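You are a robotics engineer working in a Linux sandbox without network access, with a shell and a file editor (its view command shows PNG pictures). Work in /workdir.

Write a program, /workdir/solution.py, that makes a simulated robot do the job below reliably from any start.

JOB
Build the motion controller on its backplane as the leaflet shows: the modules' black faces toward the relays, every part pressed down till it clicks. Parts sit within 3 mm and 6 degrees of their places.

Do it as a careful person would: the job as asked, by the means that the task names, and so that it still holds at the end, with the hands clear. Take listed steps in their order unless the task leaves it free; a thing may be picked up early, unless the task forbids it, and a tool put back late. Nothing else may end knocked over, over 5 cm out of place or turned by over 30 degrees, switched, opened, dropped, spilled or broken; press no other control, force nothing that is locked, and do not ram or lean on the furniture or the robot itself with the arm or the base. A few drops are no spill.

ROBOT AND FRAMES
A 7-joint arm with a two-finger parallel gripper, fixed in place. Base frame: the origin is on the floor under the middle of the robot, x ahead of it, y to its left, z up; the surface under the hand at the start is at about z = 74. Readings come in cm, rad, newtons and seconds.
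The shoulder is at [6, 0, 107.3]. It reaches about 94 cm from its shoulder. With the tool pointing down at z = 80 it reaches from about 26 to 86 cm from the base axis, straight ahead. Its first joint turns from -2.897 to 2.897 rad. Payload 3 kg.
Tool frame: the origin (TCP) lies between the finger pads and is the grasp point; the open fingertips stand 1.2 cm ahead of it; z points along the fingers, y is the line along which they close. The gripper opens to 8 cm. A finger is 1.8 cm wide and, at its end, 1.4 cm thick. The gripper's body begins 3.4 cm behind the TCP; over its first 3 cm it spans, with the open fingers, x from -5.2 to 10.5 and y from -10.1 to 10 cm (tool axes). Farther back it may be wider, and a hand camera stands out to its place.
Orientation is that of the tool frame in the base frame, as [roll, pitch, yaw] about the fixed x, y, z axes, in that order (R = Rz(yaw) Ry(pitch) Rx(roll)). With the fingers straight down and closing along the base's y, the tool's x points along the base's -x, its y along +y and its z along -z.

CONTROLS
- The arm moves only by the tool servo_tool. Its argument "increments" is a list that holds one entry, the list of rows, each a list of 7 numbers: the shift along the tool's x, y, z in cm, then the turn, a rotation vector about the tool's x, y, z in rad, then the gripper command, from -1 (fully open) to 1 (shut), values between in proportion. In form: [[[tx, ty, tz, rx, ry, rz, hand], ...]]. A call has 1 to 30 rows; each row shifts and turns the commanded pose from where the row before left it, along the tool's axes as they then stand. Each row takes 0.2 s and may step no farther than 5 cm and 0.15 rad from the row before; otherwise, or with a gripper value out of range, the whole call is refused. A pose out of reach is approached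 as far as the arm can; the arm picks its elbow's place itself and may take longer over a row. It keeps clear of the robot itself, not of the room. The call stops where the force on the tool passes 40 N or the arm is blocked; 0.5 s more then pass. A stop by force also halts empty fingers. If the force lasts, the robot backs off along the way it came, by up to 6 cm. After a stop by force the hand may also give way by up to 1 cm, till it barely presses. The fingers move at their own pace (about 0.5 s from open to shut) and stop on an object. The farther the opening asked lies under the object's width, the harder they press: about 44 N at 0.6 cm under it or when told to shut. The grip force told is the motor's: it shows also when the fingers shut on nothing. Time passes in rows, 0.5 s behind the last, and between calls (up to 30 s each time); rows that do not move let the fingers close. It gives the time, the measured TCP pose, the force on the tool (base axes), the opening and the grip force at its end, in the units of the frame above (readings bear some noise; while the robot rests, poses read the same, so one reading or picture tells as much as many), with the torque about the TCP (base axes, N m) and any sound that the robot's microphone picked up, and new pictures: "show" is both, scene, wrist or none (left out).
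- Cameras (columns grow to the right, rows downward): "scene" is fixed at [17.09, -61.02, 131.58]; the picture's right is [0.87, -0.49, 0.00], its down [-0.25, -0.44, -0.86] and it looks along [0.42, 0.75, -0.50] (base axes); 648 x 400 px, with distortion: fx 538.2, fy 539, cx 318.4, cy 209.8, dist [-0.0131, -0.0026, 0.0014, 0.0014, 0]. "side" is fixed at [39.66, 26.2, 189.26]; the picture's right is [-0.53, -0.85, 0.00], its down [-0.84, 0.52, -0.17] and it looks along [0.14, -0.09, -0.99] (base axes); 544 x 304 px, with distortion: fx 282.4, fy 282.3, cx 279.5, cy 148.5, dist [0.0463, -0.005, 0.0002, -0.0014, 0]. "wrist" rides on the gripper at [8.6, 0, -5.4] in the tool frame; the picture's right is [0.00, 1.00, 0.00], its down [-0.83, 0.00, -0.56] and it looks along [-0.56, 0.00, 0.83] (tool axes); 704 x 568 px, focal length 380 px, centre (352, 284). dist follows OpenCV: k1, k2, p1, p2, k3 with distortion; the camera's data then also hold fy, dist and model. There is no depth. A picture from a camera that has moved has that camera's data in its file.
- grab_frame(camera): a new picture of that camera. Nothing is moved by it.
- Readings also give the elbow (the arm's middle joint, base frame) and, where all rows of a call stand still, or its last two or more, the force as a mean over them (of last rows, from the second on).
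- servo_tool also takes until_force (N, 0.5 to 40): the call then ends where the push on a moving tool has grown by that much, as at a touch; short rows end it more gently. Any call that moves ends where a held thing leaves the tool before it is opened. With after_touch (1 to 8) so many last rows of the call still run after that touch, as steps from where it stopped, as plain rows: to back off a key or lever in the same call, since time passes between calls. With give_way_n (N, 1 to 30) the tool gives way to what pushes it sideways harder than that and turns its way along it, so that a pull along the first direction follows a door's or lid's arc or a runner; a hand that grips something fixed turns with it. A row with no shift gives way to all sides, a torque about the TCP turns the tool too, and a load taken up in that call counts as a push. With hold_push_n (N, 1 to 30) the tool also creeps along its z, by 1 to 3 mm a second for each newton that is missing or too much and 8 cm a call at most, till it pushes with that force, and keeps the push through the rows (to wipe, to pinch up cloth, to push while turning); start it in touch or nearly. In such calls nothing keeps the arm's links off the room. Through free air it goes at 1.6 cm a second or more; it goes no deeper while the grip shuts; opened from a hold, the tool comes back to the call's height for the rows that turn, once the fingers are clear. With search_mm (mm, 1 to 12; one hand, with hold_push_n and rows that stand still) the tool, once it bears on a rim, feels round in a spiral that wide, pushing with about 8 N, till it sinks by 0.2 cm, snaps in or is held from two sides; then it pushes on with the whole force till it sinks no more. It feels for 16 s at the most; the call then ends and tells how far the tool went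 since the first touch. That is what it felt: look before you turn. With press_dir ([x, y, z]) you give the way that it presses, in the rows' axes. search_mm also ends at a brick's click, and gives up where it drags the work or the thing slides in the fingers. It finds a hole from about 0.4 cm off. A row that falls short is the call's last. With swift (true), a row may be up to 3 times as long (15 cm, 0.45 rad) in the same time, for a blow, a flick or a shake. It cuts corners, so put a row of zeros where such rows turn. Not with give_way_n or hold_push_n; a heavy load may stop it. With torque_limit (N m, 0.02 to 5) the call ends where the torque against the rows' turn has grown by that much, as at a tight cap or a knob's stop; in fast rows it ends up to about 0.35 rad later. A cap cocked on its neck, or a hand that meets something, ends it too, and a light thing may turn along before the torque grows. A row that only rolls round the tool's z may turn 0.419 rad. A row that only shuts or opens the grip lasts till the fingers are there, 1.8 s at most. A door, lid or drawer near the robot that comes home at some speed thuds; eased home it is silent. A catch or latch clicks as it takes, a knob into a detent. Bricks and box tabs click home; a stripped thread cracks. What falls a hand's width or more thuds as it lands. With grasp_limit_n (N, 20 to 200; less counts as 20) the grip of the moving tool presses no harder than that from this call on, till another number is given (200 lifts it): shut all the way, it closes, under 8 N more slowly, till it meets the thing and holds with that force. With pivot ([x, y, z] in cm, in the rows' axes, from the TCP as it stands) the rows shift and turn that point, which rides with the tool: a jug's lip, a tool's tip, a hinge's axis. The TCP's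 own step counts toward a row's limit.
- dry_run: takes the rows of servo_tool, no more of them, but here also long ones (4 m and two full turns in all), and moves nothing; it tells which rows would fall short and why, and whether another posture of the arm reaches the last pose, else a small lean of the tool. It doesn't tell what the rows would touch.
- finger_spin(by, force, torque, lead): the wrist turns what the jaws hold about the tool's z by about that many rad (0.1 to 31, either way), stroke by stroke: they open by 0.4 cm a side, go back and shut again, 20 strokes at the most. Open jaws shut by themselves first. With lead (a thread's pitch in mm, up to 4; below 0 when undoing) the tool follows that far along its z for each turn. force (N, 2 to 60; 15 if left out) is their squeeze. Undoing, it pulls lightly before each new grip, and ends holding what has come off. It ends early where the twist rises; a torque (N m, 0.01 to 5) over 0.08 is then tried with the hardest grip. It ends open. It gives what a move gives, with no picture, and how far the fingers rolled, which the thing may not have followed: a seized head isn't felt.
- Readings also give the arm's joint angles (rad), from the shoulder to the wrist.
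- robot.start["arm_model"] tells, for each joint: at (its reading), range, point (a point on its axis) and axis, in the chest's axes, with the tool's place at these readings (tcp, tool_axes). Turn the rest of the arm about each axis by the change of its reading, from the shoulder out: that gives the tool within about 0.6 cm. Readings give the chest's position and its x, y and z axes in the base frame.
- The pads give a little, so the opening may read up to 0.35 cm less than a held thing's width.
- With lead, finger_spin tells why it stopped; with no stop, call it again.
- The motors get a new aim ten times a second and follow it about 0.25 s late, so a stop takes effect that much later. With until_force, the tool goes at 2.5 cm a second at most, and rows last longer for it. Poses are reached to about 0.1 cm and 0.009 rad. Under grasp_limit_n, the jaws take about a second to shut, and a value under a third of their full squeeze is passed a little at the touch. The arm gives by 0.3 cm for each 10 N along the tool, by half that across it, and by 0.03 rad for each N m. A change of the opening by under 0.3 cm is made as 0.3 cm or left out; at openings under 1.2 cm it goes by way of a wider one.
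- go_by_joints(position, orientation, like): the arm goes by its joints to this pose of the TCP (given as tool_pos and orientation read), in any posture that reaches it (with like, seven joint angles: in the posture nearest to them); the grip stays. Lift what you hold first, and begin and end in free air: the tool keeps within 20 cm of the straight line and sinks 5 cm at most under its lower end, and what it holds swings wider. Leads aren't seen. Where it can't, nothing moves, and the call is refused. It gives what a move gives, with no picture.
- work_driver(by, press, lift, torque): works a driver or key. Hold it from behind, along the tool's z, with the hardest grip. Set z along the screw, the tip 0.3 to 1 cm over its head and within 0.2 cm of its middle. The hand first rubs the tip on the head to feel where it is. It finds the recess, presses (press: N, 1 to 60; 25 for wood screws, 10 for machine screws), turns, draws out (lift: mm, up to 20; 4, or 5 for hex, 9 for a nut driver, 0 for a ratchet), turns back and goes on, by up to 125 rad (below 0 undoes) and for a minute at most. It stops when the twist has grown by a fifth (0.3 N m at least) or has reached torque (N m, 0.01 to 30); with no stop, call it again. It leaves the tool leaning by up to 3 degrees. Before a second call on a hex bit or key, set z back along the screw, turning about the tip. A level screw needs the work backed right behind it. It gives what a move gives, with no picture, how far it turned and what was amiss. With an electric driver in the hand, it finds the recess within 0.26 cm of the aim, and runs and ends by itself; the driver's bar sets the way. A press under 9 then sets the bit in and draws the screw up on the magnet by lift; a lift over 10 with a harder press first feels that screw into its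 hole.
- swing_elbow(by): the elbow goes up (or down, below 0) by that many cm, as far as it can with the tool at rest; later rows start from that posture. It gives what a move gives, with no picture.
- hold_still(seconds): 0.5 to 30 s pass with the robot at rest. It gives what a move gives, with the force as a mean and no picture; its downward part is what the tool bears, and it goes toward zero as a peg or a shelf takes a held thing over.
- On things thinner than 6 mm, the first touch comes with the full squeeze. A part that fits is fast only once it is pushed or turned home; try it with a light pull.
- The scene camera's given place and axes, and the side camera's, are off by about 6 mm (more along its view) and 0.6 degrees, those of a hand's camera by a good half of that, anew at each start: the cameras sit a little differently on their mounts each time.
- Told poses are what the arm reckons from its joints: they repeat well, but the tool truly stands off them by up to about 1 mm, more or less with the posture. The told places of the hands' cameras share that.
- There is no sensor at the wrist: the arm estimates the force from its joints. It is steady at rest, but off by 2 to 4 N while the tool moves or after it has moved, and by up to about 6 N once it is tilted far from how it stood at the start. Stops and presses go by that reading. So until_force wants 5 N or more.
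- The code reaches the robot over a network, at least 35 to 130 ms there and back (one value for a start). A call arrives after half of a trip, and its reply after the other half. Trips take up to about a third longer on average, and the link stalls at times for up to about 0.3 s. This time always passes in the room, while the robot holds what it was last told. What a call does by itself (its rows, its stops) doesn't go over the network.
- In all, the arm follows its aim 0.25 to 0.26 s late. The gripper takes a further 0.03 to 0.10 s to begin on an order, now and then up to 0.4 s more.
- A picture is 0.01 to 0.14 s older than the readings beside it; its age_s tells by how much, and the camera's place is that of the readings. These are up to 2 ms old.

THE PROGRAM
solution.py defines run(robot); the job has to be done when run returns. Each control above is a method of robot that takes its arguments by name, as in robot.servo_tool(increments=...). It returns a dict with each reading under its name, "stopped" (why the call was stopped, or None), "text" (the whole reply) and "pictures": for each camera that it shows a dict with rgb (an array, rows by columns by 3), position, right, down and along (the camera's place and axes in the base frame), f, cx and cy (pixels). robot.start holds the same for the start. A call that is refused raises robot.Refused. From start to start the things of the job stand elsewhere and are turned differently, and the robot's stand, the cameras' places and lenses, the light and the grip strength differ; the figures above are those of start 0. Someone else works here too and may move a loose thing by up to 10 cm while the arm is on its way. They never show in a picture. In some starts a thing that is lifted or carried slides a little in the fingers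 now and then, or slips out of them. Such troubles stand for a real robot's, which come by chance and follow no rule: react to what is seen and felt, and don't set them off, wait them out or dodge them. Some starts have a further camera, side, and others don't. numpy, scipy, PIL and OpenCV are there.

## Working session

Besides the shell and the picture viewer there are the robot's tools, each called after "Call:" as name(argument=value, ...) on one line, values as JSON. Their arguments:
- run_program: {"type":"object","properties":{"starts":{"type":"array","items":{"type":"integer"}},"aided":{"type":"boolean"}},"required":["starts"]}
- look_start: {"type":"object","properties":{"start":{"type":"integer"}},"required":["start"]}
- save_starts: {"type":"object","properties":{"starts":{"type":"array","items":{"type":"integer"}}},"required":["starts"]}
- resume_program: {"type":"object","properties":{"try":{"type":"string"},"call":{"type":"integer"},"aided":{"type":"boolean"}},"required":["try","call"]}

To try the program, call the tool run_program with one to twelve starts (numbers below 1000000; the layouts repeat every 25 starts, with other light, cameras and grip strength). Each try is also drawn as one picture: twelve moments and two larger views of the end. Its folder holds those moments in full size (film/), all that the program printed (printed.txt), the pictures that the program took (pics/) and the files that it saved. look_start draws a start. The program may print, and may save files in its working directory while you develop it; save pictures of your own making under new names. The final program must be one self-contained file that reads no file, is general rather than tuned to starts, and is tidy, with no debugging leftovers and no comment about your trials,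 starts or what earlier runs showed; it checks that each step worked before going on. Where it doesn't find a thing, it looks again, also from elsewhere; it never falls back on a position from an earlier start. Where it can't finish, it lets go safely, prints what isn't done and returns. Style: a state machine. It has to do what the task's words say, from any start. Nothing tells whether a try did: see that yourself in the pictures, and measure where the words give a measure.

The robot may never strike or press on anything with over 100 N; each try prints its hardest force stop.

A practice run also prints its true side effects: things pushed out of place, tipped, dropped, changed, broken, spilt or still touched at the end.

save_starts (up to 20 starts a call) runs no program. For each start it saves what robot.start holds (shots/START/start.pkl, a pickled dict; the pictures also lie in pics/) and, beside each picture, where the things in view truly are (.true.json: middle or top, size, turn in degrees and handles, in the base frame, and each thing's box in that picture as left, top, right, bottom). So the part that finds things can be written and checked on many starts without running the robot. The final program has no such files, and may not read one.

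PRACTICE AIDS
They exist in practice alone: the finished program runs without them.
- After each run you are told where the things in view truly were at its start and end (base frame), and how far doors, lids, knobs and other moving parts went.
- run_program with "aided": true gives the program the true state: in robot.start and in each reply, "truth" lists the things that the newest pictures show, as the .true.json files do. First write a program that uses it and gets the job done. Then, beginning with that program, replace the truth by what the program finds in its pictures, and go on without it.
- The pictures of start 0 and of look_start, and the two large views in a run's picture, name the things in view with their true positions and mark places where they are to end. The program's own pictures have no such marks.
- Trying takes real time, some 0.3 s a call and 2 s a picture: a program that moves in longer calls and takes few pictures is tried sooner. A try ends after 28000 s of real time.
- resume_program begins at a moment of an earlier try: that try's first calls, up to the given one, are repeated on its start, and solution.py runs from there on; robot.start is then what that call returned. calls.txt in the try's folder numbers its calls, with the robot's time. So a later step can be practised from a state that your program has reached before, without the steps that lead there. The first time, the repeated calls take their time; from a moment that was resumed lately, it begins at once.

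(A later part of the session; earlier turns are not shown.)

```bash
cd /workdir && cat src/d_plan.py | tail -n +331
```

```text
            continue
        level /= np.linalg.norm(level)
        ahead = spin(across * tilt) @ np.cross(level, across)
        grid = patch(*[0 if closing else spread for closing in across])
        tools = np.tile(pose(np.column_stack([np.cross(across, ahead), across, ahead])), (len(grid), 1, 1))
        tools[:, :3, 3] = middle + grid * (size / 2 + 0.15) - PAD[:, 2].mean() * ahead
        tools, merits = firm_holds(shape, tools)
        up = max([*np.eye(3), *-np.eye(3)], key=lambda axis: -axis @ ahead)
        merits += np.minimum(clear_of_table(shape.resting(up, 0.0, (0, 0), 0.0) @ tools, width) + 0.3, 0)
        levelling = {round(float(np.clip(share * slope, -0.5, 0.5)), 1) for share in (0, 0.5, 1)}
        for roll, yaw in itertools.product(levelling, np.array([0, -14, 14, -28, 28]) * DEG):
            skew = roll * level + yaw * sky
            needed = np.abs(spin(skew) @ across) @ shape.size
            if len(tools) and needed < FULLY_OPEN - 0.7:
                frames, hand = skewed(part, skew) @ tools, hand_boxes(needed + 1.0)
                gap = gaps(hand, frames, solids, 0.5)
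                for by in (1.5, 3, HOVER):
                    free = gap > 0.1
                    gap[free] = np.minimum(gap[free], gaps(hand, backed_off(frames[free], by), solids, 0.5))
                score = np.where(gap > 0.1, merits + 0.6 * gap - 1.2 * np.linalg.norm(skew) - 0.2 * abs(tilt), -9)
                if score.max() > -1:
                    holds.append(Hold(tools[score.argmax()], width, score.max(), up, skew=skew))
    return holds


def seating_holds(shape):
    """Grips from above on an upright part."""
    holds, width = [], shape.body_size[shape.across]
    for yaw, tilt, below in itertools.product((0, math.pi), np.array([0, -10, 10]) * DEG, np.arange(-0.3, 1.6, 0.15)):
        rot = downward(yaw + (1 - shape.across) * math.pi / 2, tilt)
        tool = pose(rot, Z * (shape.size[2] - below) - rot[:, 2] * [0.5, 0.5, 0])
        holds.append(Hold(tool, width, np.sqrt(pad_share(shape, tool[None])[0]) - 1.2 * abs(tilt) + 0.02 * below, Z))
    return holds


def in_place(frame, seat):
    distance, angle = apart(frame, seat)
    return distance < 0.45 and angle < 7 * DEG


class Move:
    """One grip on a part, and the pose to which it takes it."""

    def __init__(self, part, hold, opening):
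        self.part, self.hold, self.opening, self.target = part, hold, opening, hold.seat

    @property
    def grip_pose(self):
        return self.hold.on(self.part)


# ---------------------------------------------------------------------------- planning

class Planner:
    """Chooses grips, free spots, viewpoints and the ways between them."""

    MARGIN, LOAD_MARGIN, SAG = 1.5, 1.0, 1.0

    def __init__(self, arm, kinematics, bench):
        self.arm, self.kinematics, self.bench = arm, kinematics, bench

    def room(self, tools, obstacles, lifts=(0.0, HOVER), bend=WRIST_BEND):
        """How far the joints stay from their stops at these poses and above them (< 0: no way)."""
        room = np.full(len(tools), np.inf)
        for lift in lifts:
            joints, here = self.kinematics.solve(raised(tools, lift), bend)
            clear = self.kinematics.link_gaps(joints, obstacles, self.bench.floor) > 0.7
            room = np.minimum(room, np.where(clear, here, -1.0))
        return room

    def ranked(self, part, holds, obstacles, least=0.3, bend=WRIST_BEND):
        """The holds that can be had on a part where it is, as moves, the best first."""
        tools = np.array([hold.on(part) for hold in holds]).reshape(-1, 4, 4)
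        room, moves = self.room(tools, obstacles, bend=bend) if holds else [], []
        for hold, tool, spare in zip(holds, tools, room):
            misses = sum(distance < 2 and angle < 0.3 for distance, angle in (apart(tool, m) for m in part.missed))
            if spare < 0.08 or misses > 1:
                continue
            needed = np.abs(tool[:3, 1] @ part.pose[:3, :3]) @ part.shape.size
            for play in (2.4, 1.6, 1.0):
                opening = min(needed + play, FULLY_OPEN)
                gap = gaps(hand_boxes(opening), tool[None], obstacles, 1.5)[0]
                if opening > needed + 0.7 and gap > (0.8 if play > 1 else least):
                    merit = hold.merit + 0.15 * gap + 0.05 * play + 0.6 * min(spare, 0.4) - 0.4 * misses
                    moves.append((merit, Move(part, hold, opening)))
                    break
        return [move for _, move in sorted(moves, key=lambda item: -item[0])]

    def seat_holds(self, step):
        """The grips with which the part of a step can be put in, each with the seat's pose."""
        bench, shape = self.bench, self.bench.steps[step][0]
        obstacles, found = bench.fixtures(step), []
        for turn in (0,) if shape.keyed else (0, math.pi):
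            seat, holds = bench.seat(step) @ turned(Z, turn), seating_holds(shape)
            tools = seat @ np.array([hold.tool for hold in holds])
            gap = gaps(hand_boxes(holds[0].width + RELEASE_PLAY), tools, obstacles, 0.7)
            room = self.room(tools, obstacles)
            found += [Hold(hold.tool, hold.width, hold.merit + 0.8 * clear + 0.6 * min(spare, 0.4), Z, seat=seat)
                      for hold, clear, spare in zip(holds, gap, room) if clear > 0.25 and spare > 0.08]
        return sorted(found, key=lambda hold: -hold.merit)

    def onward_holds(self, shape, up, step):
        return self.seat_holds(step)[:12] if up[2] > 0.5 else turning_holds(shape, tuple(up))

    def spot(self, move, step, built=None):
        """A free resting pose for the move's part from which the work on it can go on."""
        bench, part, hold = self.bench, move.part, move.hold
        shape, obstacles = part.shape, bench.obstacles(part, built)
        places = bench.spots()
        places = places[obstacles.distances(places).min(0) > np.linalg.norm(shape.size) / 2 + 3]
        radii = np.linalg.norm((places - self.kinematics.shoulder)[:, :2], axis=1)
        cost = np.linalg.norm(places - part.middle, axis=1) + 3 * np.maximum(np.abs(radii - 54) - 10, 0)
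        cost += 40 * bench.assembly(0).grown(2).hide(places, part.middle * [1, 1, 0] + Z * bench.floor)
        rests = np.array([shape.resting(hold.up, yaw, (0, 0), bench.floor) for yaw in np.arange(0, 360, 20) * DEG])
        onward = sorted(self.onward_holds(shape, hold.up, step), key=lambda h: -h.merit)
        onward = list({tuple(np.round(h.tool[:3, 1])): h for h in onward[::-1]}.values())
        for batch in np.array_split(np.argsort(cost), max(len(cost) // 20, 1)):
            frames = np.repeat(rests[None], len(batch), 0)
            frames[..., :2, 3] += places[batch, None, :2]
            frames, merit = frames.reshape(-1, 4, 4), -np.repeat(cost[batch], len(rests)) / 60
            for choices in ([hold.put], [h.tool for h in onward]):
                best = np.full(len(frames), -np.inf)
                for tool in choices:
                    gap = gaps(hand_boxes(min(hold.width + 2.4, FULLY_OPEN)), frames @ tool, obstacles, 2.5)
                    free = np.nonzero((gap > 1.3) & (merit > -np.inf))[0]
                    if len(free):
                        room = self.room(frames[free] @ tool, obstacles)
                        best[free] = np.maximum(best[free], np.where(room > 0.2, np.minimum(room, 0.7) + 0.1 * gap[free], -np.inf))
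                merit = merit + best
            merit -= [0.1 * apart(frame @ hold.put, move.grip_pose)[1] for frame in frames]
            if len(merit) and merit.max() > -np.inf:
                return frames[merit.argmax()]
        return None

    def with_spot(self, moves, step, built=None):
        for move in moves[:4]:
            move.target = self.spot(move, step, built)
            if move.target is not None:
                return move
        return None

    def step_of(self, part):
        """The last step at which this part may be wanted."""
        return max(step for step, (shape, _) in enumerate(self.bench.steps) if shape is part.shape)

    def advance(self, part, step):
        """The move that seats a part, or turns it toward upright."""
        moves = self.ranked(part, self.onward_holds(part.shape, part.up, step), self.bench.obstacles(part))
        if moves and part.up[2] > 0.5:
            return moves[0]
        return self.with_spot(moves, step)

    def shift(self, part):
        """The move that takes a part, as it lies, to where it stays within easy reach."""
        moves = self.ranked(part, shifting_holds(part.shape, tuple(part.up)), self.bench.obstacles(part))
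        step = self.step_of(part)
        return self.with_spot(moves, step, step)

    def retrieve(self, part):
        """The move that presses a stray part home if it stands in its seat, or else puts it on the table."""
        bench, step = self.bench, self.step_of(part)
        if part.shape is bench.steps[bench.built][0]:
            holds = [hold for hold in self.seat_holds(bench.built) if in_place(part.pose, hold.seat)]
            if holds:
                part.pose = raised(holds[0].seat, max(part.pose[2, 3] - holds[0].seat[2, 3], 0))
                return next(iter(self.ranked(part, holds, bench.obstacles(part), 0.1)), None)
        solids = bench.solids(part).grown(0.08)
        holds = stray_holds(part, solids)
        moves = self.ranked(part, holds, solids, 0.1)
        if not moves or moves[0].hold.merit < 0.4:
            moves = self.ranked(part, holds, solids, 0.1, ANY_BEND)
        return self.with_spot(moves, step, step)

    def unblock(self, part):
        """The move that takes a neighbour out of the way."""
        moves = self.ranked(part, shifting_holds(part.shape, tuple(part.up)), self.bench.fixtures())
        for move in moves[:12]:
            for other in self.bench.loose:
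                if other is not part and not other.stray and gaps(hand_boxes(move.opening), move.grip_pose[None], other.hull)[0] < 0.8:
                    shift = self.shift(other)
                    if shift:
                        return shift
        return None

    def endangered(self, part):
        """Whether the next part to be seated would bar every good grip on this one."""
        fixtures = self.bench.fixtures(min(self.bench.built + 1, self.step_of(part)))
        if self.bench.assembly(0).distances(part.middle[None]).min() > 14:
            return False
        holds = [hold for hold in shifting_holds(part.shape, tuple(part.up)) if not hold.skew.any()]
        return not self.ranked(part, holds, fixtures.grown(0.3))

    def next_move(self):
        bench = self.bench
        shape = bench.steps[bench.built][0]
        resting = [p for p in bench.loose if not p.stray]
        wanted = sorted((p for p in resting if p.shape is shape), key=lambda p: (-p.up[2], p.range))
        plans = [lambda p=p: self.retrieve(p) for p in bench.loose if p.stray]
        plans += [lambda p=p: self.endangered(p) and self.shift(p) for p in resting if p.shape is not shape]
        plans += [lambda p=p: self.advance(p, bench.built) for p in wanted]
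        plans += [lambda p=p: self.shift(p) for p in wanted]
        plans += [lambda p=p: self.unblock(p) for p in wanted]
        return next(filter(None, (plan() for plan in plans)), None)

    def viewpoints(self, target, mount, yaw, tilt, distance):
        """Tool poses from which the hand camera sees the target, the nearest to the wish first."""
        tools, costs = [], []
        for turn, lean, farther in itertools.product(np.arange(-150, 181, 30) * DEG, np.array([0, 15, -15, 30]) * DEG,
                                                     (0, 5, -5, 10, 16)):
            rot = downward(yaw + turn, tilt + lean)
            tools.append(pose(rot, target - rot @ moved(mount, (distance + farther) * np.array([0, -0.12, 1]))))
            costs.append(abs(turn) + 2 * abs(lean) + abs(farther) / 12)
        tools, obstacles = np.array(tools), self.bench.obstacles()
        hand = hand_boxes(FULLY_OPEN)
        good = ((gaps(hand, tools, obstacles) > 2.5) & (lowest(hand, tools) > self.bench.floor + 8.5)
                & (self.room(tools, obstacles, [0.0]) > 0.15))
        return tools[good][np.argsort(np.array(costs)[good])]

    def route(self, goal, opening, load):
        """Poses that lead the hand, and what it holds, to above the goal clear of everything."""
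        kinematics, bench = self.kinematics, self.bench
        obstacles = bench.obstacles()
        opening = max(self.arm.width, opening)
        hand = hand_boxes(opening) + Boxes.spanning(block(1.8, opening, 0, FINGER_TIP))
        floor = bench.floor + (7.0 if bench.missing else 0.0)

        def clearance(frames):
            carried = [(hand, frames, 0.0)] + [(load, raised(frames, -sag), self.MARGIN - self.LOAD_MARGIN)
                                               for sag in (0.0, self.SAG) if len(load)]
            return np.min([np.minimum(gaps(boxes, at, obstacles), lowest(boxes, at) - floor) + bonus
                           for boxes, at, bonus in carried], axis=0)

        def freed(frame):
            column = np.array([raised(frame, lift) for lift in np.arange(0, 18, 0.5)])
            return column[np.minimum(clearance(column), self.MARGIN + 0.3).argmax()]

        ends = np.array([freed(self.arm.pose), freed(goal)])
        needed = min(self.MARGIN, clearance(ends).min() - 0.1)
        joints = kinematics.solve(ends)[0]
        bend = WRIST_BEND if joints[:, 5].min() > WRIST_BEND + 0.03 else ANY_BEND
        a, b = kinematics.to_polar(ends[0], self.arm.joints[6]), kinematics.to_polar(ends[1], joints[1, 6])
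        options = [[a, b]]
        for lift, radius in sorted(itertools.product((0, 2, 4, 7, 11, 16, 22, 30), (99, 62, 50, 40)),
                                   key=lambda o: o[0] + (o[1] < 99) * (75 - o[1]) / 2):
            high = [np.array([*end[:2], max(a[2], b[2]) + lift, *end[3:]]) for end in (a, b)]
            drawn_in = [np.array([min(end[0], radius), *end[1:]]) for end in high]
            options.append([a, high[0], *drawn_in, high[1], b])
        for corners in options:
            way = [ends[0]] * 2
            for start, end in zip(corners, corners[1:]):
                count = math.ceil(np.linalg.norm((end - start) * [1, max(start[0], end[0]), 1, 22, 22, 22]) / 3)
                way += [kinematics.from_polar(start + (end - start) * i / count) for i in range(1, count + 1)]
                way += way[-1:] * (count > 0)
            frames = np.array(way)
            if clearance(frames).min() >= needed and self.room(frames, obstacles, [0.0], bend).min() > 0.02:
                return way
        return None
```

```bash
cd /workdir && cat src/e_machine.py
```

```text
# ---------------------------------------------------------------------------- the state machine

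TABLE_HEIGHT = 74.0
PARTS_PER_PICTURE = 3
# Views of the backplane from all sides: the point looked at, the heading on the plate, the tilt, the distance.
STATIONS = [((0, 0, 3), 90, 0, 28), ((-3, 1, 4), 15, -5, 27), ((0, 2, 4), -90, 22, 26), ((3, 1, 4), 165, -5, 27)]
TABLE_PLACES = [(0, 14), (-22, 16), (-45, 18), (-42, -8), (-20, -20), (-18, 0), (18, 0), (20, -20), (42, -8),
                (45, 18), (22, 16)]


class State(enum.Enum):
    FIND_PLATE = enum.auto()
    SURVEY = enum.auto()
    INSPECT = enum.auto()
    CHOOSE = enum.auto()
    EXAMINE = enum.auto()
    APPROACH = enum.auto()
    GRASP = enum.auto()
    SET_DOWN = enum.auto()
    ALIGN = enum.auto()
    PRESS = enum.auto()
    VERIFY = enum.auto()
    RECOVER = enum.auto()
    SEARCH_NEAR = enum.auto()
    SEARCH_PLATE = enum.auto()
    SEARCH_TABLE = enum.auto()
    GIVE_UP = enum.auto()
    DONE = enum.auto()


class Builder:
    """Each state is the method of its name; it does one step and returns the next state."""

    MOST_MOVES, MOST_SEARCHES = 40, 3

    def __init__(self, robot):
        self.robot, self.arm = robot, Arm(robot)
        self.bench, self.kinematics = Bench(TABLE_HEIGHT), Kinematics(robot.start)
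        self.planner = Planner(self.arm, self.kinematics, self.bench)
        self.mount = inverse(self.arm.pose) @ told_camera(robot.start["pictures"]["wrist"])
        self.tint = None
        self.views, self.references = [], []
        self.move, self.felt_again = None, False
        self.moves = self.searches = 0
        self.trouble = ""

    def run(self):
        state = State.FIND_PLATE
        while state is not State.DONE:
            state = self.step(state)

    def step(self, state):
        try:
            return getattr(self, state.name.lower())()
        except self.robot.Refused as refusal:
            return State.DONE if state is State.GIVE_UP else self.fail(f"the robot refused a call ({refusal})")

    def fail(self, trouble):
        self.trouble = trouble
        return State.GIVE_UP

    # ------------------------------------------------------------------ moving

    def holding(self):
        return abs(self.arm.width - self.move.hold.width) < 0.35

    def carry(self, goal):
        """Takes the held part round everything to the goal, or to as little above it as is clear."""
        if abs(self.arm.joints[4]) > 2.2:
            self.unwind()
        way = self.planner.route(goal, 0.0, self.move.part.shape.hull.at(inverse(self.move.hold.tool)))
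        return way is not None and self.arm.follow(way, 3.2) and self.holding()

    def travel(self, goal, opening=FULLY_OPEN):
        """Takes the empty hand round everything to the goal, feeling its way down for the last part."""
        arm = self.arm
        if abs(arm.joints[2]) > 1.5 or abs(arm.joints[4]) > 2.2:
            self.unwind()
        way = self.planner.route(goal, opening, Boxes())
        if way is None or (apart(arm.pose, way[0])[0] > 0.3 and not arm.follow(way[:1], 3.2)):
            return False
        arm.want_opening(opening)
        arrived = arm.follow(way, 3.2)
        if self.kinematics.elbow_drift(arm.joints, arm.pose) > 8:
            arm.change_posture(self.robot.swing_elbow, by=40)
        return arrived and (apart(arm.pose, goal)[0] < 0.5 or arm.creep(goal, 9))

    def unwind(self):
        """Turns a flipped wrist or shoulder back, higher than the leaflet stands."""
        start, height = self.robot.start, self.bench.floor + 35
        self.rise(max(height - self.arm.pose[2, 3], 0.0))
        self.arm.change_posture(self.robot.go_by_joints, position=[*start["tool_pos"][:2], float(height)],
                                orientation=start["orientation"], like=start["joint angles"])

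    def rise(self, by):
        return self.arm.follow([raised(self.arm.pose, by)], 1.5)

    def let_go(self, where, play):
        part, self.bench.held = self.bench.held, None
        part.put_at(where)
        part.missed = []
        self.arm.open_to(min(self.move.hold.width + play, FULLY_OPEN))

    # ------------------------------------------------------------------ looking

    def view_of(self, picture):
        tool = self.arm.pose
        return View(picture, tool @ self.mount, self.tint, tool, finger_boxes(self.arm.width).grown(0.25).at(tool))

    def picture(self):
        return self.view_of(self.robot.grab_frame(camera="wrist")["pictures"]["wrist"])

    def bearing(self, point):
        way = point - self.kinematics.shoulder
        return math.atan2(way[1], way[0])

    def look_at(self, target, turn, tilt, distance):
        """A list of one view of the target, from about the wished side; empty if none can be had."""
        for tool in self.planner.viewpoints(target, self.mount, self.bearing(target) + turn, tilt, distance)[:3]:
            if self.travel(tool):
                return [self.picture()]
        return []

    def scan(self, target, turn, tilt, distance):
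        """Looks at a place and brings the parts on the table up to date."""
        views = self.look_at(target, turn, tilt, distance)
        for view in views:
            self.bench.observe(view)
        return views

    def scan_plate(self):
        views, plate = [], self.bench.plate
        for point, heading, tilt, distance in STATIONS:
            target = moved(plate, point)
            turn = math.atan2(plate[1, 0], plate[0, 0]) + heading * DEG - self.bearing(target)
            views += self.scan(target, turn, tilt * DEG, distance)
        return views

    def clues(self, views, part):
        scenery = self.bench.scenery(part)
        return [Clues(view, scenery, self.references) for view in views]

    def locate(self, part, place, clues):
        """Looks at a place from three sides; if the part is there, in whatever pose, it is noted as stray."""
        side = 0.7 * (self.searches + len(part.missed))
        views = [view for turn in (-1.6, 0.4, 2.4)
                 for view in self.look_at(place, side + turn, 0.0, 14 + max(part.shape.size))]
        frame, merit, share = search_pose(clues + self.clues(views, part), part.shape, place, self.bench.solids(part))
        found = merit > 0.6 - 0.15 * self.searches and share > 0.65 - 0.07 * self.searches
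        if found:
            part.put_at(frame, stray=True)
        return found

    def find_strays(self, least):
        """Looks closer wherever the views of this search show something that may be a missing part."""
        for part in self.bench.missing:
            clues = self.clues(self.views, part)
            for votes, place in likely_places(clues, part.shape, self.bench.grid(0.6), 0.6)[:2 + self.searches]:
                if votes > least and self.locate(part, place, clues):
                    break

    # ------------------------------------------------------------------ states: getting to know the bench

    def find_plate(self):
        """Finds the backplane in the first pictures, else by looking round, and the leaflet behind it."""
        bench, shoulder = self.bench, self.kinematics.shoulder
        views = [self.view_of(picture) if name == "wrist" else View(picture, told_camera(picture))
                 for name, picture in self.robot.start["pictures"].items()]
        for bearing in np.array([0, 45, -45, 90, -90, 135, -135]) * DEG:
            guess = plate_guesses(views, bench.floor, shoulder + 15 * X, 80, 1.0)[0][1]
            for view in self.look_at(moved(guess, 4 * Y), 0.0, 0.0, 45):
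                views.append(view)
                _, guess = max((plate_guesses([view], floor, guess[:3, 3], 9, 0.4)[0]
                                for floor in bench.floor + np.arange(-4, 5, 2)), key=lambda g: g[0])
                plate, share = fit_plate(view, guess)
                if share > 0.75:
                    bench.plate, self.views, self.tint = plate, [view], view.tint
                    bench.leaflet = find_leaflet(views, plate)[0]
                    return State.SURVEY
            views += self.look_at(np.array([*(shoulder + 55 * spin(Z * bearing) @ X)[:2], bench.floor]), 0.0, 0.0, 50)
        return self.fail("the backplane was not found")

    def survey(self):
        """Looks the table over, and calibrates the hand camera on the backplane."""
        bench = self.bench
        shots = [(x, y, 0, 0, 37) for x, y in ((-32, 12), (-30, -14), (0, -17), (30, -14), (32, 12))]
        shots += [(6, 0, -90, 0, 21), (0, 0, -170, 45, 21), (0, 0, 0, -10, 21), (-6, 0, 90, 0, 21), (0, 4, 0, 50, 22)]
        for x, y, turn, tilt, distance in shots:
            self.views += self.look_at(moved(bench.plate, [x, y, 0]), turn * DEG, tilt * DEG, distance)
        for offset in 0.6 * np.array([0 * X, X, -X, Y, -Y]):
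            plate, mount, share = calibrate(self.views, shifted(self.views[0].tool[:3, :3] @ offset) @ bench.plate,
                                            shifted(offset) @ self.mount)
            if share > 0.85:
                break
        else:
            return self.fail("the backplane could not be measured")
        bench.plate, self.mount = plate, mount
        for view in self.views:
            view.frame = view.tool @ self.mount
        bench.leaflet = find_leaflet(self.views, bench.plate)[0]
        for view in self.views:
            bench.observe(view)
        return State.INSPECT

    def inspect(self):
        """Before and after each picture of the leaflet: looks the backplane over, and keeps the views."""
        bench, views = self.bench, self.scan_plate()
        if bench.built == len(bench.steps):
            amiss = [part.shape.name for part in bench.parts if bench.doubts(part, views)]
            print("Not seen in its seat: " + ", ".join(amiss) if amiss else "All parts are in their seats.")
            return State.DONE
        self.references = [] if bench.missing else [Clues(view, bench.scenery()) for view in views]
        return State.CHOOSE

    # ------------------------------------------------------------------ states: moving a part

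    def choose(self):
        """Plans the next grip."""
        bench = self.bench
        if bench.missing:
            return State.SEARCH_NEAR
        shape = bench.steps[bench.built][0]
        self.moves, self.searches = self.moves + 1, 0
        if self.moves > self.MOST_MOVES:
            return self.fail(f"the {shape.name} did not go in")
        self.move = self.planner.next_move()
        if self.move is None:
            self.moves += 3
            for part in [p for p in bench.loose if p.shape is shape or p.stray]:
                if not self.locate(part, part.middle, []):
                    part.lose()
            return State.CHOOSE
        return State.APPROACH if self.move.part.sure else State.EXAMINE

    def examine(self):
        """Finds out just how a part rests; one that keeps being missed is left as a stray."""
        part = self.move.part
        if self.locate(part, part.middle, []) and len(part.missed) < 3:
            part.settle(self.bench.floor)
        part.sure = True
        return State.CHOOSE

    def approach(self):
        """Brings the open hand over the part, and makes sure that the plan still fits."""
        move, part = self.move, self.move.part
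        if not self.travel(backed_off(move.grip_pose, HOVER), move.opening):
            part.missed.append(move.grip_pose)
            return State.RECOVER
        if part.stray:
            return State.GRASP
        before, planned = part.pose, move.grip_pose
        if part not in self.bench.observe(self.picture()):
            if part.pose is not None:
                part.lose()
            part.missed.append(planned)
            return State.CHOOSE
        distance, angle = apart(before, part.pose)
        fits = part.sure and distance < 1.5 and angle < 0.3
        return State.GRASP if fits and self.planner.ranked(part, [move.hold], self.bench.obstacles(part)) else State.CHOOSE

    def grasp(self):
        """Goes down, shuts the fingers and checks their width."""
        arm, move = self.arm, self.move
        goal = move.grip_pose
        arm.follow([backed_off(goal, HOVER)], 0.7)
        if arm.creep(goal, 9) or apart(arm.pose, goal)[0] < 0.3:
            arm.settle_at(goal)
            arm.shut()
            if self.holding():
                self.bench.held, arm.clicks = move.part, 0
                if move.hold.seat is None:
                    return State.SET_DOWN
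                return State.PRESS if in_place(move.part.pose, move.target) else State.ALIGN
            arm.open_to(move.opening)
        move.part.missed.append(goal)
        return State.RECOVER

    def set_down(self):
        """Carries the part to its free spot and lets go once it touches the table."""
        arm, move = self.arm, self.move
        goal = move.target @ move.hold.put
        if not self.carry(goal):
            return State.RECOVER
        spare = lowest(hand_boxes(arm.width), goal) - self.bench.floor
        for force in (5, 8):
            if arm.creep(raised(goal, -np.clip(spare, 0.2, 1.0)), force, 0.3) or arm.pose[2, 3] < goal[2, 3] + 0.3:
                break
        if not self.holding():
            return State.RECOVER
        self.let_go(move.target, 2.4)
        return State.CHOOSE

    def align(self):
        """Carries the part to just above its seat."""
        goal = self.move.target @ self.move.hold.tool
        if not self.carry(goal):
            return State.RECOVER
        above = raised(goal, self.move.part.shape.plug + 0.6)
        if self.arm.creep(above, 7):
            self.arm.settle_at(above)
        return State.PRESS if self.holding() else State.RECOVER

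    def press(self):
        """Feels the part into its seat and presses till it clicks; without a click it has to stand a light pull."""
        arm, goal = self.arm, self.move.target @ self.move.hold.tool
        arm.creep(raised(goal, -0.1), 7, 0.2)
        for feel in ({"search_mm": 3}, {}, {"search_mm": 5}, {}):
            if not arm.clicks and self.holding() and (feel or arm.pose[2, 3] < goal[2, 3] + 0.35):
                arm.press_down(30, **feel)
        self.ease_off()
        if not arm.clicks and not (self.holding() and self.withstands_pull()):
            return State.RECOVER
        self.let_go(self.move.target, RELEASE_PLAY)
        return State.VERIFY

    def ease_off(self):
        """Takes the push off the arm, which gives like a spring."""
        if self.arm.push > 8:
            self.rise(ARM_GIVE * (self.arm.push - 4))

    def withstands_pull(self):
        """Pulls lightly; a part that stays is pressed down again."""
        arm, start, rest = self.arm, self.arm.pose[2, 3], min(self.arm.push, 0.0)
        for _ in range(12):
            self.rise(0.1)
            if arm.pose[2, 3] > start + 0.4 or not self.holding():
                return False
            if arm.push < rest - 6:
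                break
        arm.press_down(25)
        self.ease_off()
        return True

    def verify(self):
        """Looks whether the part sits in its seat; in doubt it is taken and pressed once more."""
        bench, part = self.bench, self.move.part
        self.rise(HOVER)
        view, solids = self.picture(), bench.solids(part)
        seen = right_way_round(part.shape, part.pose, [view], solids, 0.1)
        if apart(seen, part.pose)[1] > 1:
            part.put_at(seen, stray=True)
            return State.CHOOSE
        if not self.felt_again and bench.doubts(part, [view]):
            part.stray = self.felt_again = True
            return State.CHOOSE
        part.seated, self.felt_again, self.moves = True, False, 0
        bench.built += 1
        bench.observe(view)
        return State.INSPECT if bench.built % PARTS_PER_PICTURE == 0 or not bench.loose + bench.missing else State.CHOOSE

    def recover(self):
        """After a stop, a miss or a slip: gets clear, and finds out where the part is now."""
        bench, move, part = self.bench, self.move, self.move.part
        if bench.held and not self.holding():
            self.let_go(self.arm.pose @ inverse(move.hold.tool), 2.4)
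            part.lose()
        self.arm.follow([backed_off(self.arm.pose, 3.0)], 1.5)
        if bench.held:
            part.pose = self.arm.pose @ inverse(move.hold.tool)
            self.moves += 1
            self.move = Move(part, Hold(move.hold.tool, move.hold.width, 0.0, move.hold.up, move.hold.ease), move.opening)
            self.move.target = self.planner.spot(self.move, self.planner.step_of(part))
            if self.move.target is None or self.moves > self.MOST_MOVES:
                return self.fail(f"found no place for the {part.shape.name}")
            return State.SET_DOWN
        if part.stray:
            part.lose()
        elif part.pose is not None:
            part.range, part.sure = math.inf, False
            self.scan(part.middle, 0.8 * self.moves, 10 * DEG, 22)
        return State.CHOOSE

    # ------------------------------------------------------------------ states: finding a part again

    def search_near(self):
        """Looks for the missing parts where they were last."""
        self.views = []
        for turn, part in itertools.product((0, 1.4), self.bench.missing):
            if part.pose is None and part.last_place is not None:
                place = np.array([*part.last_place[:2], self.bench.floor + 1])
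                self.views += self.scan(place, turn + 0.7 * self.searches, 12 * DEG, 32)
        return State.SEARCH_PLATE if self.bench.missing else State.CHOOSE

    def search_plate(self):
        """Looks for them on the backplane and against other things."""
        self.views += self.scan_plate()
        self.find_strays(1.0)
        return State.SEARCH_TABLE if self.bench.missing else State.CHOOSE

    def search_table(self):
        """Looks for them all over the table."""
        bench = self.bench
        for x, y in TABLE_PLACES:
            if bench.missing:
                self.views += self.scan(moved(bench.plate, [x, y, 0]), 0.5 - 1.7 * self.searches, 12 * DEG,
                                        34 - 4 * self.searches)
        self.find_strays(0.0)
        self.searches += 1
        if bench.missing and self.searches == self.MOST_SEARCHES:
            return self.fail("not found: " + ", ".join(p.shape.name for p in bench.missing))
        return State.CHOOSE

    def give_up(self):
        """Puts down what is held, draws the hand back and tells what is left."""
        bench, arm = self.bench, self.arm
        print(f"Not done, since {self.trouble}. Still to be put in:",
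              ", ".join(shape.name for shape, _ in bench.steps[bench.built:]))
        if bench.held:
            places = bench.spots()
            places = places[bench.obstacles().distances(places).min(0) > 8]
            for place in sorted(places, key=lambda p: np.linalg.norm(p - arm.pose[:3, 3]))[:1]:
                self.carry(pose(arm.pose[:3, :3], place + 10 * Z))
            arm.creep(raised(arm.pose, bench.floor - arm.pose[2, 3]), 6)
            self.let_go(arm.pose @ inverse(self.move.hold.tool), 2.4)
        self.rise(8.0)
        return State.DONE


def run(robot):
    Builder(robot).run()
```

```bash
cd /workdir && cat src/dev.py && cat build.py && cat st.sh sm.sh && python3 build.py && wc solution.py
```

```text
import pickle, time as _time, traceback
np.set_printoptions(precision=2, suppress=True, linewidth=200)
LOG = []
STOP_AT = globals().get('STOP_AT', 99)
INJECT, DROP = globals().get('INJECT', 0), globals().get('DROP', 0)
_step, _picture, _send = Builder.step, Builder.picture, Arm.send
CUR = {'calls': 0, 'inj': {}}
def P(*a): print(*a, flush=True)
def step(self, state):
    CUR['state'] = state.name; CUR['b'] = self
    if self.bench.built >= STOP_AT and state is State.CHOOSE and not self.bench.missing: return State.DONE
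    t = _time.process_time()
    if state is State.APPROACH:
        m = self.move; g = m.grip_pose
        P('  MOVE', m.part.shape.name, 'SEAT' if m.hold.seat is not None else 'STRAY' if m.part.stray else 'turn' if (m.hold.up != m.part.up).any() else 'shift', m.part.middle, m.part.up, 'tilt %.0f roll %.0f skew %.0f open %.1f merit %.2f' % (np.degrees(np.arcsin(g[2, 0])), np.degrees(np.arcsin(g[2, 1])), np.degrees(np.linalg.norm(m.hold.skew)), m.opening, m.hold.merit), '->', m.target[:3, 3])
    if state in (State.ALIGN, State.SET_DOWN) and (INJECT or DROP):
        k = self.bench.built, state; rng = CUR.setdefault('rng', np.random.default_rng(int(abs(self.bench.plate[:3, 3].sum()) * 1e4)))
        if k not in CUR['inj']:
            CUR['inj'][k] = 1; m = self.move
            if rng.random() < (INJECT if state is State.ALIGN else DROP):
                goal = m.target @ m.hold.tool; h = m.part.shape.plug + rng.uniform(1, 5)
                if state is State.ALIGN: goal = shifted([*rng.normal(0, 1.3, 2), h]) @ goal @ pose(spin(rng.normal(0, .1, 3)))
                else: h += rng.uniform(2, 7); goal = raised(goal if rng.random() < .6 else pose(self.arm.pose[:3, :3], goal[:3, 3]), h) @ pose(spin(rng.normal(0, .2, 3)))
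                if self.carry(goal):
                    self.arm.open_to(min(m.hold.width + 2.4, 8)); P('  INJECT', state.name, m.part.shape.name, 'h %.1f' % h)
                return State.RECOVER
    out = _step(self, state)
    P('[%d] t=%.0f c=%d %s -> %s (%.1fs)' % (self.bench.built, self.arm.reading['time'], CUR['calls'], state.name, out.name, _time.process_time() - t))
    if state is State.SURVEY:
        P('plate', self.bench.plate[:3, 3], 'mount', self.mount[:3, 3], 'leaflet', (inverse(self.bench.plate) @ self.bench.leaflet)[:2, 3], 'missing', [p.shape.name for p in self.bench.missing])
    return out
def picture(self):
    b = self.bench
    snap = pickle.dumps(([(p.pose, p.range, p.votes, p.seated, p.stray, p.sure) for p in b.parts], b.plate, b.leaflet, b.built, b.bare))
    v = _picture(self)
    LOG.append(dict(state=CUR['state'], tool=v.tool, width=self.arm.width, mount=self.mount, tint=v.tint, snap=snap, call=CUR['calls'], joints=self.arm.joints,
                    held=None, focus=b.parts.index(self.move.part) if self.move else None, close=CUR.get('close'),
                    target=self.move.target if self.move else None, truth=CUR.get('truth')))
    P('    pic', len(LOG) - 1, CUR['state'])
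    return v
def send(self, rows, **o):
    ok = _send(self, rows, **o); r = self.reading
    if r['stopped'] or r.get('heard') or o:
        P('    c%d' % CUR['calls'], {k: v for k, v in o.items() if k != 'press_dir'}, r['tool_pos'], 'F', r['wrist_force'], 'w', r['width'], r.get('heard', ''), r.get('the tool went since the first touch', ''), (r['stopped'] or '')[:110])
    for l in r['text'].split('\n'):
        if 'out of reach' in l: P('    SHORT', l[:170], self.joints)
    return ok
def logged(name):
    f = getattr(Builder, name)
    def g(self, goal, *a):
        ok = f(self, goal, *a)
        if not ok: P('    FLY failed', name, self.arm.pose[:3, 3], goal[:3, 3], self.arm.joints, 'w', self.arm.width)
        return ok
    setattr(Builder, name, g)
logged('carry'); logged('travel')
_unwind, _locate, _search_pose, _places, _share, _freely, _doubts, _pull = Builder.unwind, Builder.locate, search_pose, likely_places, colour_share, fit_freely, Bench.doubts, Builder.withstands_pull
def unwind(self):
    a = self.arm.joints; _unwind(self); P('    UNWIND', a, self.arm.joints)
def locate(self, *a):
    CUR['close'] = 1; out = _locate(self, *a); CUR['close'] = None; return out
def search_pose(clues, shape, place, solids):
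    out = _search_pose(clues, shape, place, solids); b = CUR['b'].bench
    if out[0] is not None:
        m = moved(out[0], shape.middle); tr = [t for l in LOG[-3:] for t in l['truth'] or [] if np.allclose(t['size'], shape.size, atol=.11)]
        tr = min(tr, key=lambda t: np.linalg.norm(t['centre'] - m), default=None)
        P('    LOCATE', shape.name, CUR['state'], 'merit %.2f share %.2f' % out[1:], moved(inverse(b.plate), m), 'sky', out[0][2, :3], tr and 'err %.2f tilt %s/%.0f' % (np.linalg.norm(tr['centre'] - m), tr.get('tilt'), np.degrees(np.arccos(out[0][2, 2]))))
    return out
def likely_places(clues, shape, grid, cell):
    out = _places(clues, shape, grid, cell)
    P('    PLACES', shape.name, [(round(float(v), 1), moved(inverse(CUR['b'].bench.plate), p).round(1).tolist()) for v, p in out[:3]]); return out
def doubts(self, part, views):
    shape, seat = part.shape, part.pose
    out = _doubts(self, part, views); s = self.solids(part)
    f, e = fit_freely(shape, seat, views, s)
    P('    SEATCHECK', 'DOUBT' if out else 'ok', shape.name, len(views), 'colour %.2f edges %.2f off %.2f' % (colour_share(views, shape, seat, s), e, np.linalg.norm(moved(f, shape.middle) - moved(seat, shape.middle))),
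      'marks %.2f %.2f' % tuple(mark_contrast(views[0], shape, t, s.grown(-.1)) for t in (seat, seat @ turned(Z, math.pi))) if shape.keyed else '')
    return out
def withstands_pull(self):
    out = _pull(self); P('    PULL', out); return out
Builder.step, Builder.picture, Arm.send, Builder.unwind, Builder.locate, Bench.doubts, Builder.withstands_pull = step, picture, send, unwind, locate, doubts, withstands_pull
class Spy:
    def __init__(self, r): self.r = r; self.start = r.start; self.Refused = r.Refused
    def __getattr__(self, n):
        f = getattr(self.r, n)
        def g(**k):
            CUR['calls'] += 1; out = f(**k)
            if n == 'grab_frame': CUR['truth'] = out.get('truth')
            return out
        return g
_run = run
def run(robot):
    import sys
    t = _time.time()
    try: _run(Spy(robot))
    except Exception: traceback.print_exc(file=sys.stdout)
    pickle.dump(LOG, open('log.pkl', 'wb'))
    b = CUR['b']
    print('.' * 3000 + '\nRESULT built', b.bench.built, b.trouble, 'sim %.0f real %.0f' % (b.arm.reading['time'], _time.time() - t))
import sys,glob
src=''.join(open(f).read() for f in sorted(glob.glob('/workdir/src/[a-e]_*.py')))
open('/workdir/core.py','w').write(src)
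if len(sys.argv)>1 and sys.argv[1]=='core': sys.exit()
for name in sys.argv[1:]: src+='\n\n'+open(f'/workdir/src/{name}.py').read()
open('/workdir/solution.py','w').write(src)
#!/bin/bash
# stray events: st.sh run [maxlines]
for d in runs/$1*; do echo "== $d $(tail -1 $d/printed.txt)"; grep "INJECT\|LOCATE\|PLACES\|STRAY\|DOUBT\|PULL\|UNWIND\|SHORT\|Error\|GRASP -> RECOVER\|APPROACH -> RECOVER\|PRESS -> RECOVER\|left the tool\|passed 40\|Not " $d/printed.txt | sed "s/  */ /g; s/terminal block/term/; s/; the commanded.*//; s/stopped in row//" | cut -c1-${W:-170} | sed -n "${3:-1},${2:-30}p"; done
#!/bin/bash
# summary of anomalies: sm.sh run
for d in runs/$1*; do echo "== $d $(tail -1 $d/printed.txt) moves $(grep -c MOVE $d/printed.txt)"; grep "SLIP\|FLY failed\|-> RECOVER\|-> SEARCH\|Error\|left the tool\|Not done\|passed 40\|None$" $d/printed.txt | sed "s/  */ /g; s/; the commanded.*//" | cut -c1-${W:-190} | head -${2:-8}; done
  2223  13107 110806 solution.py
```

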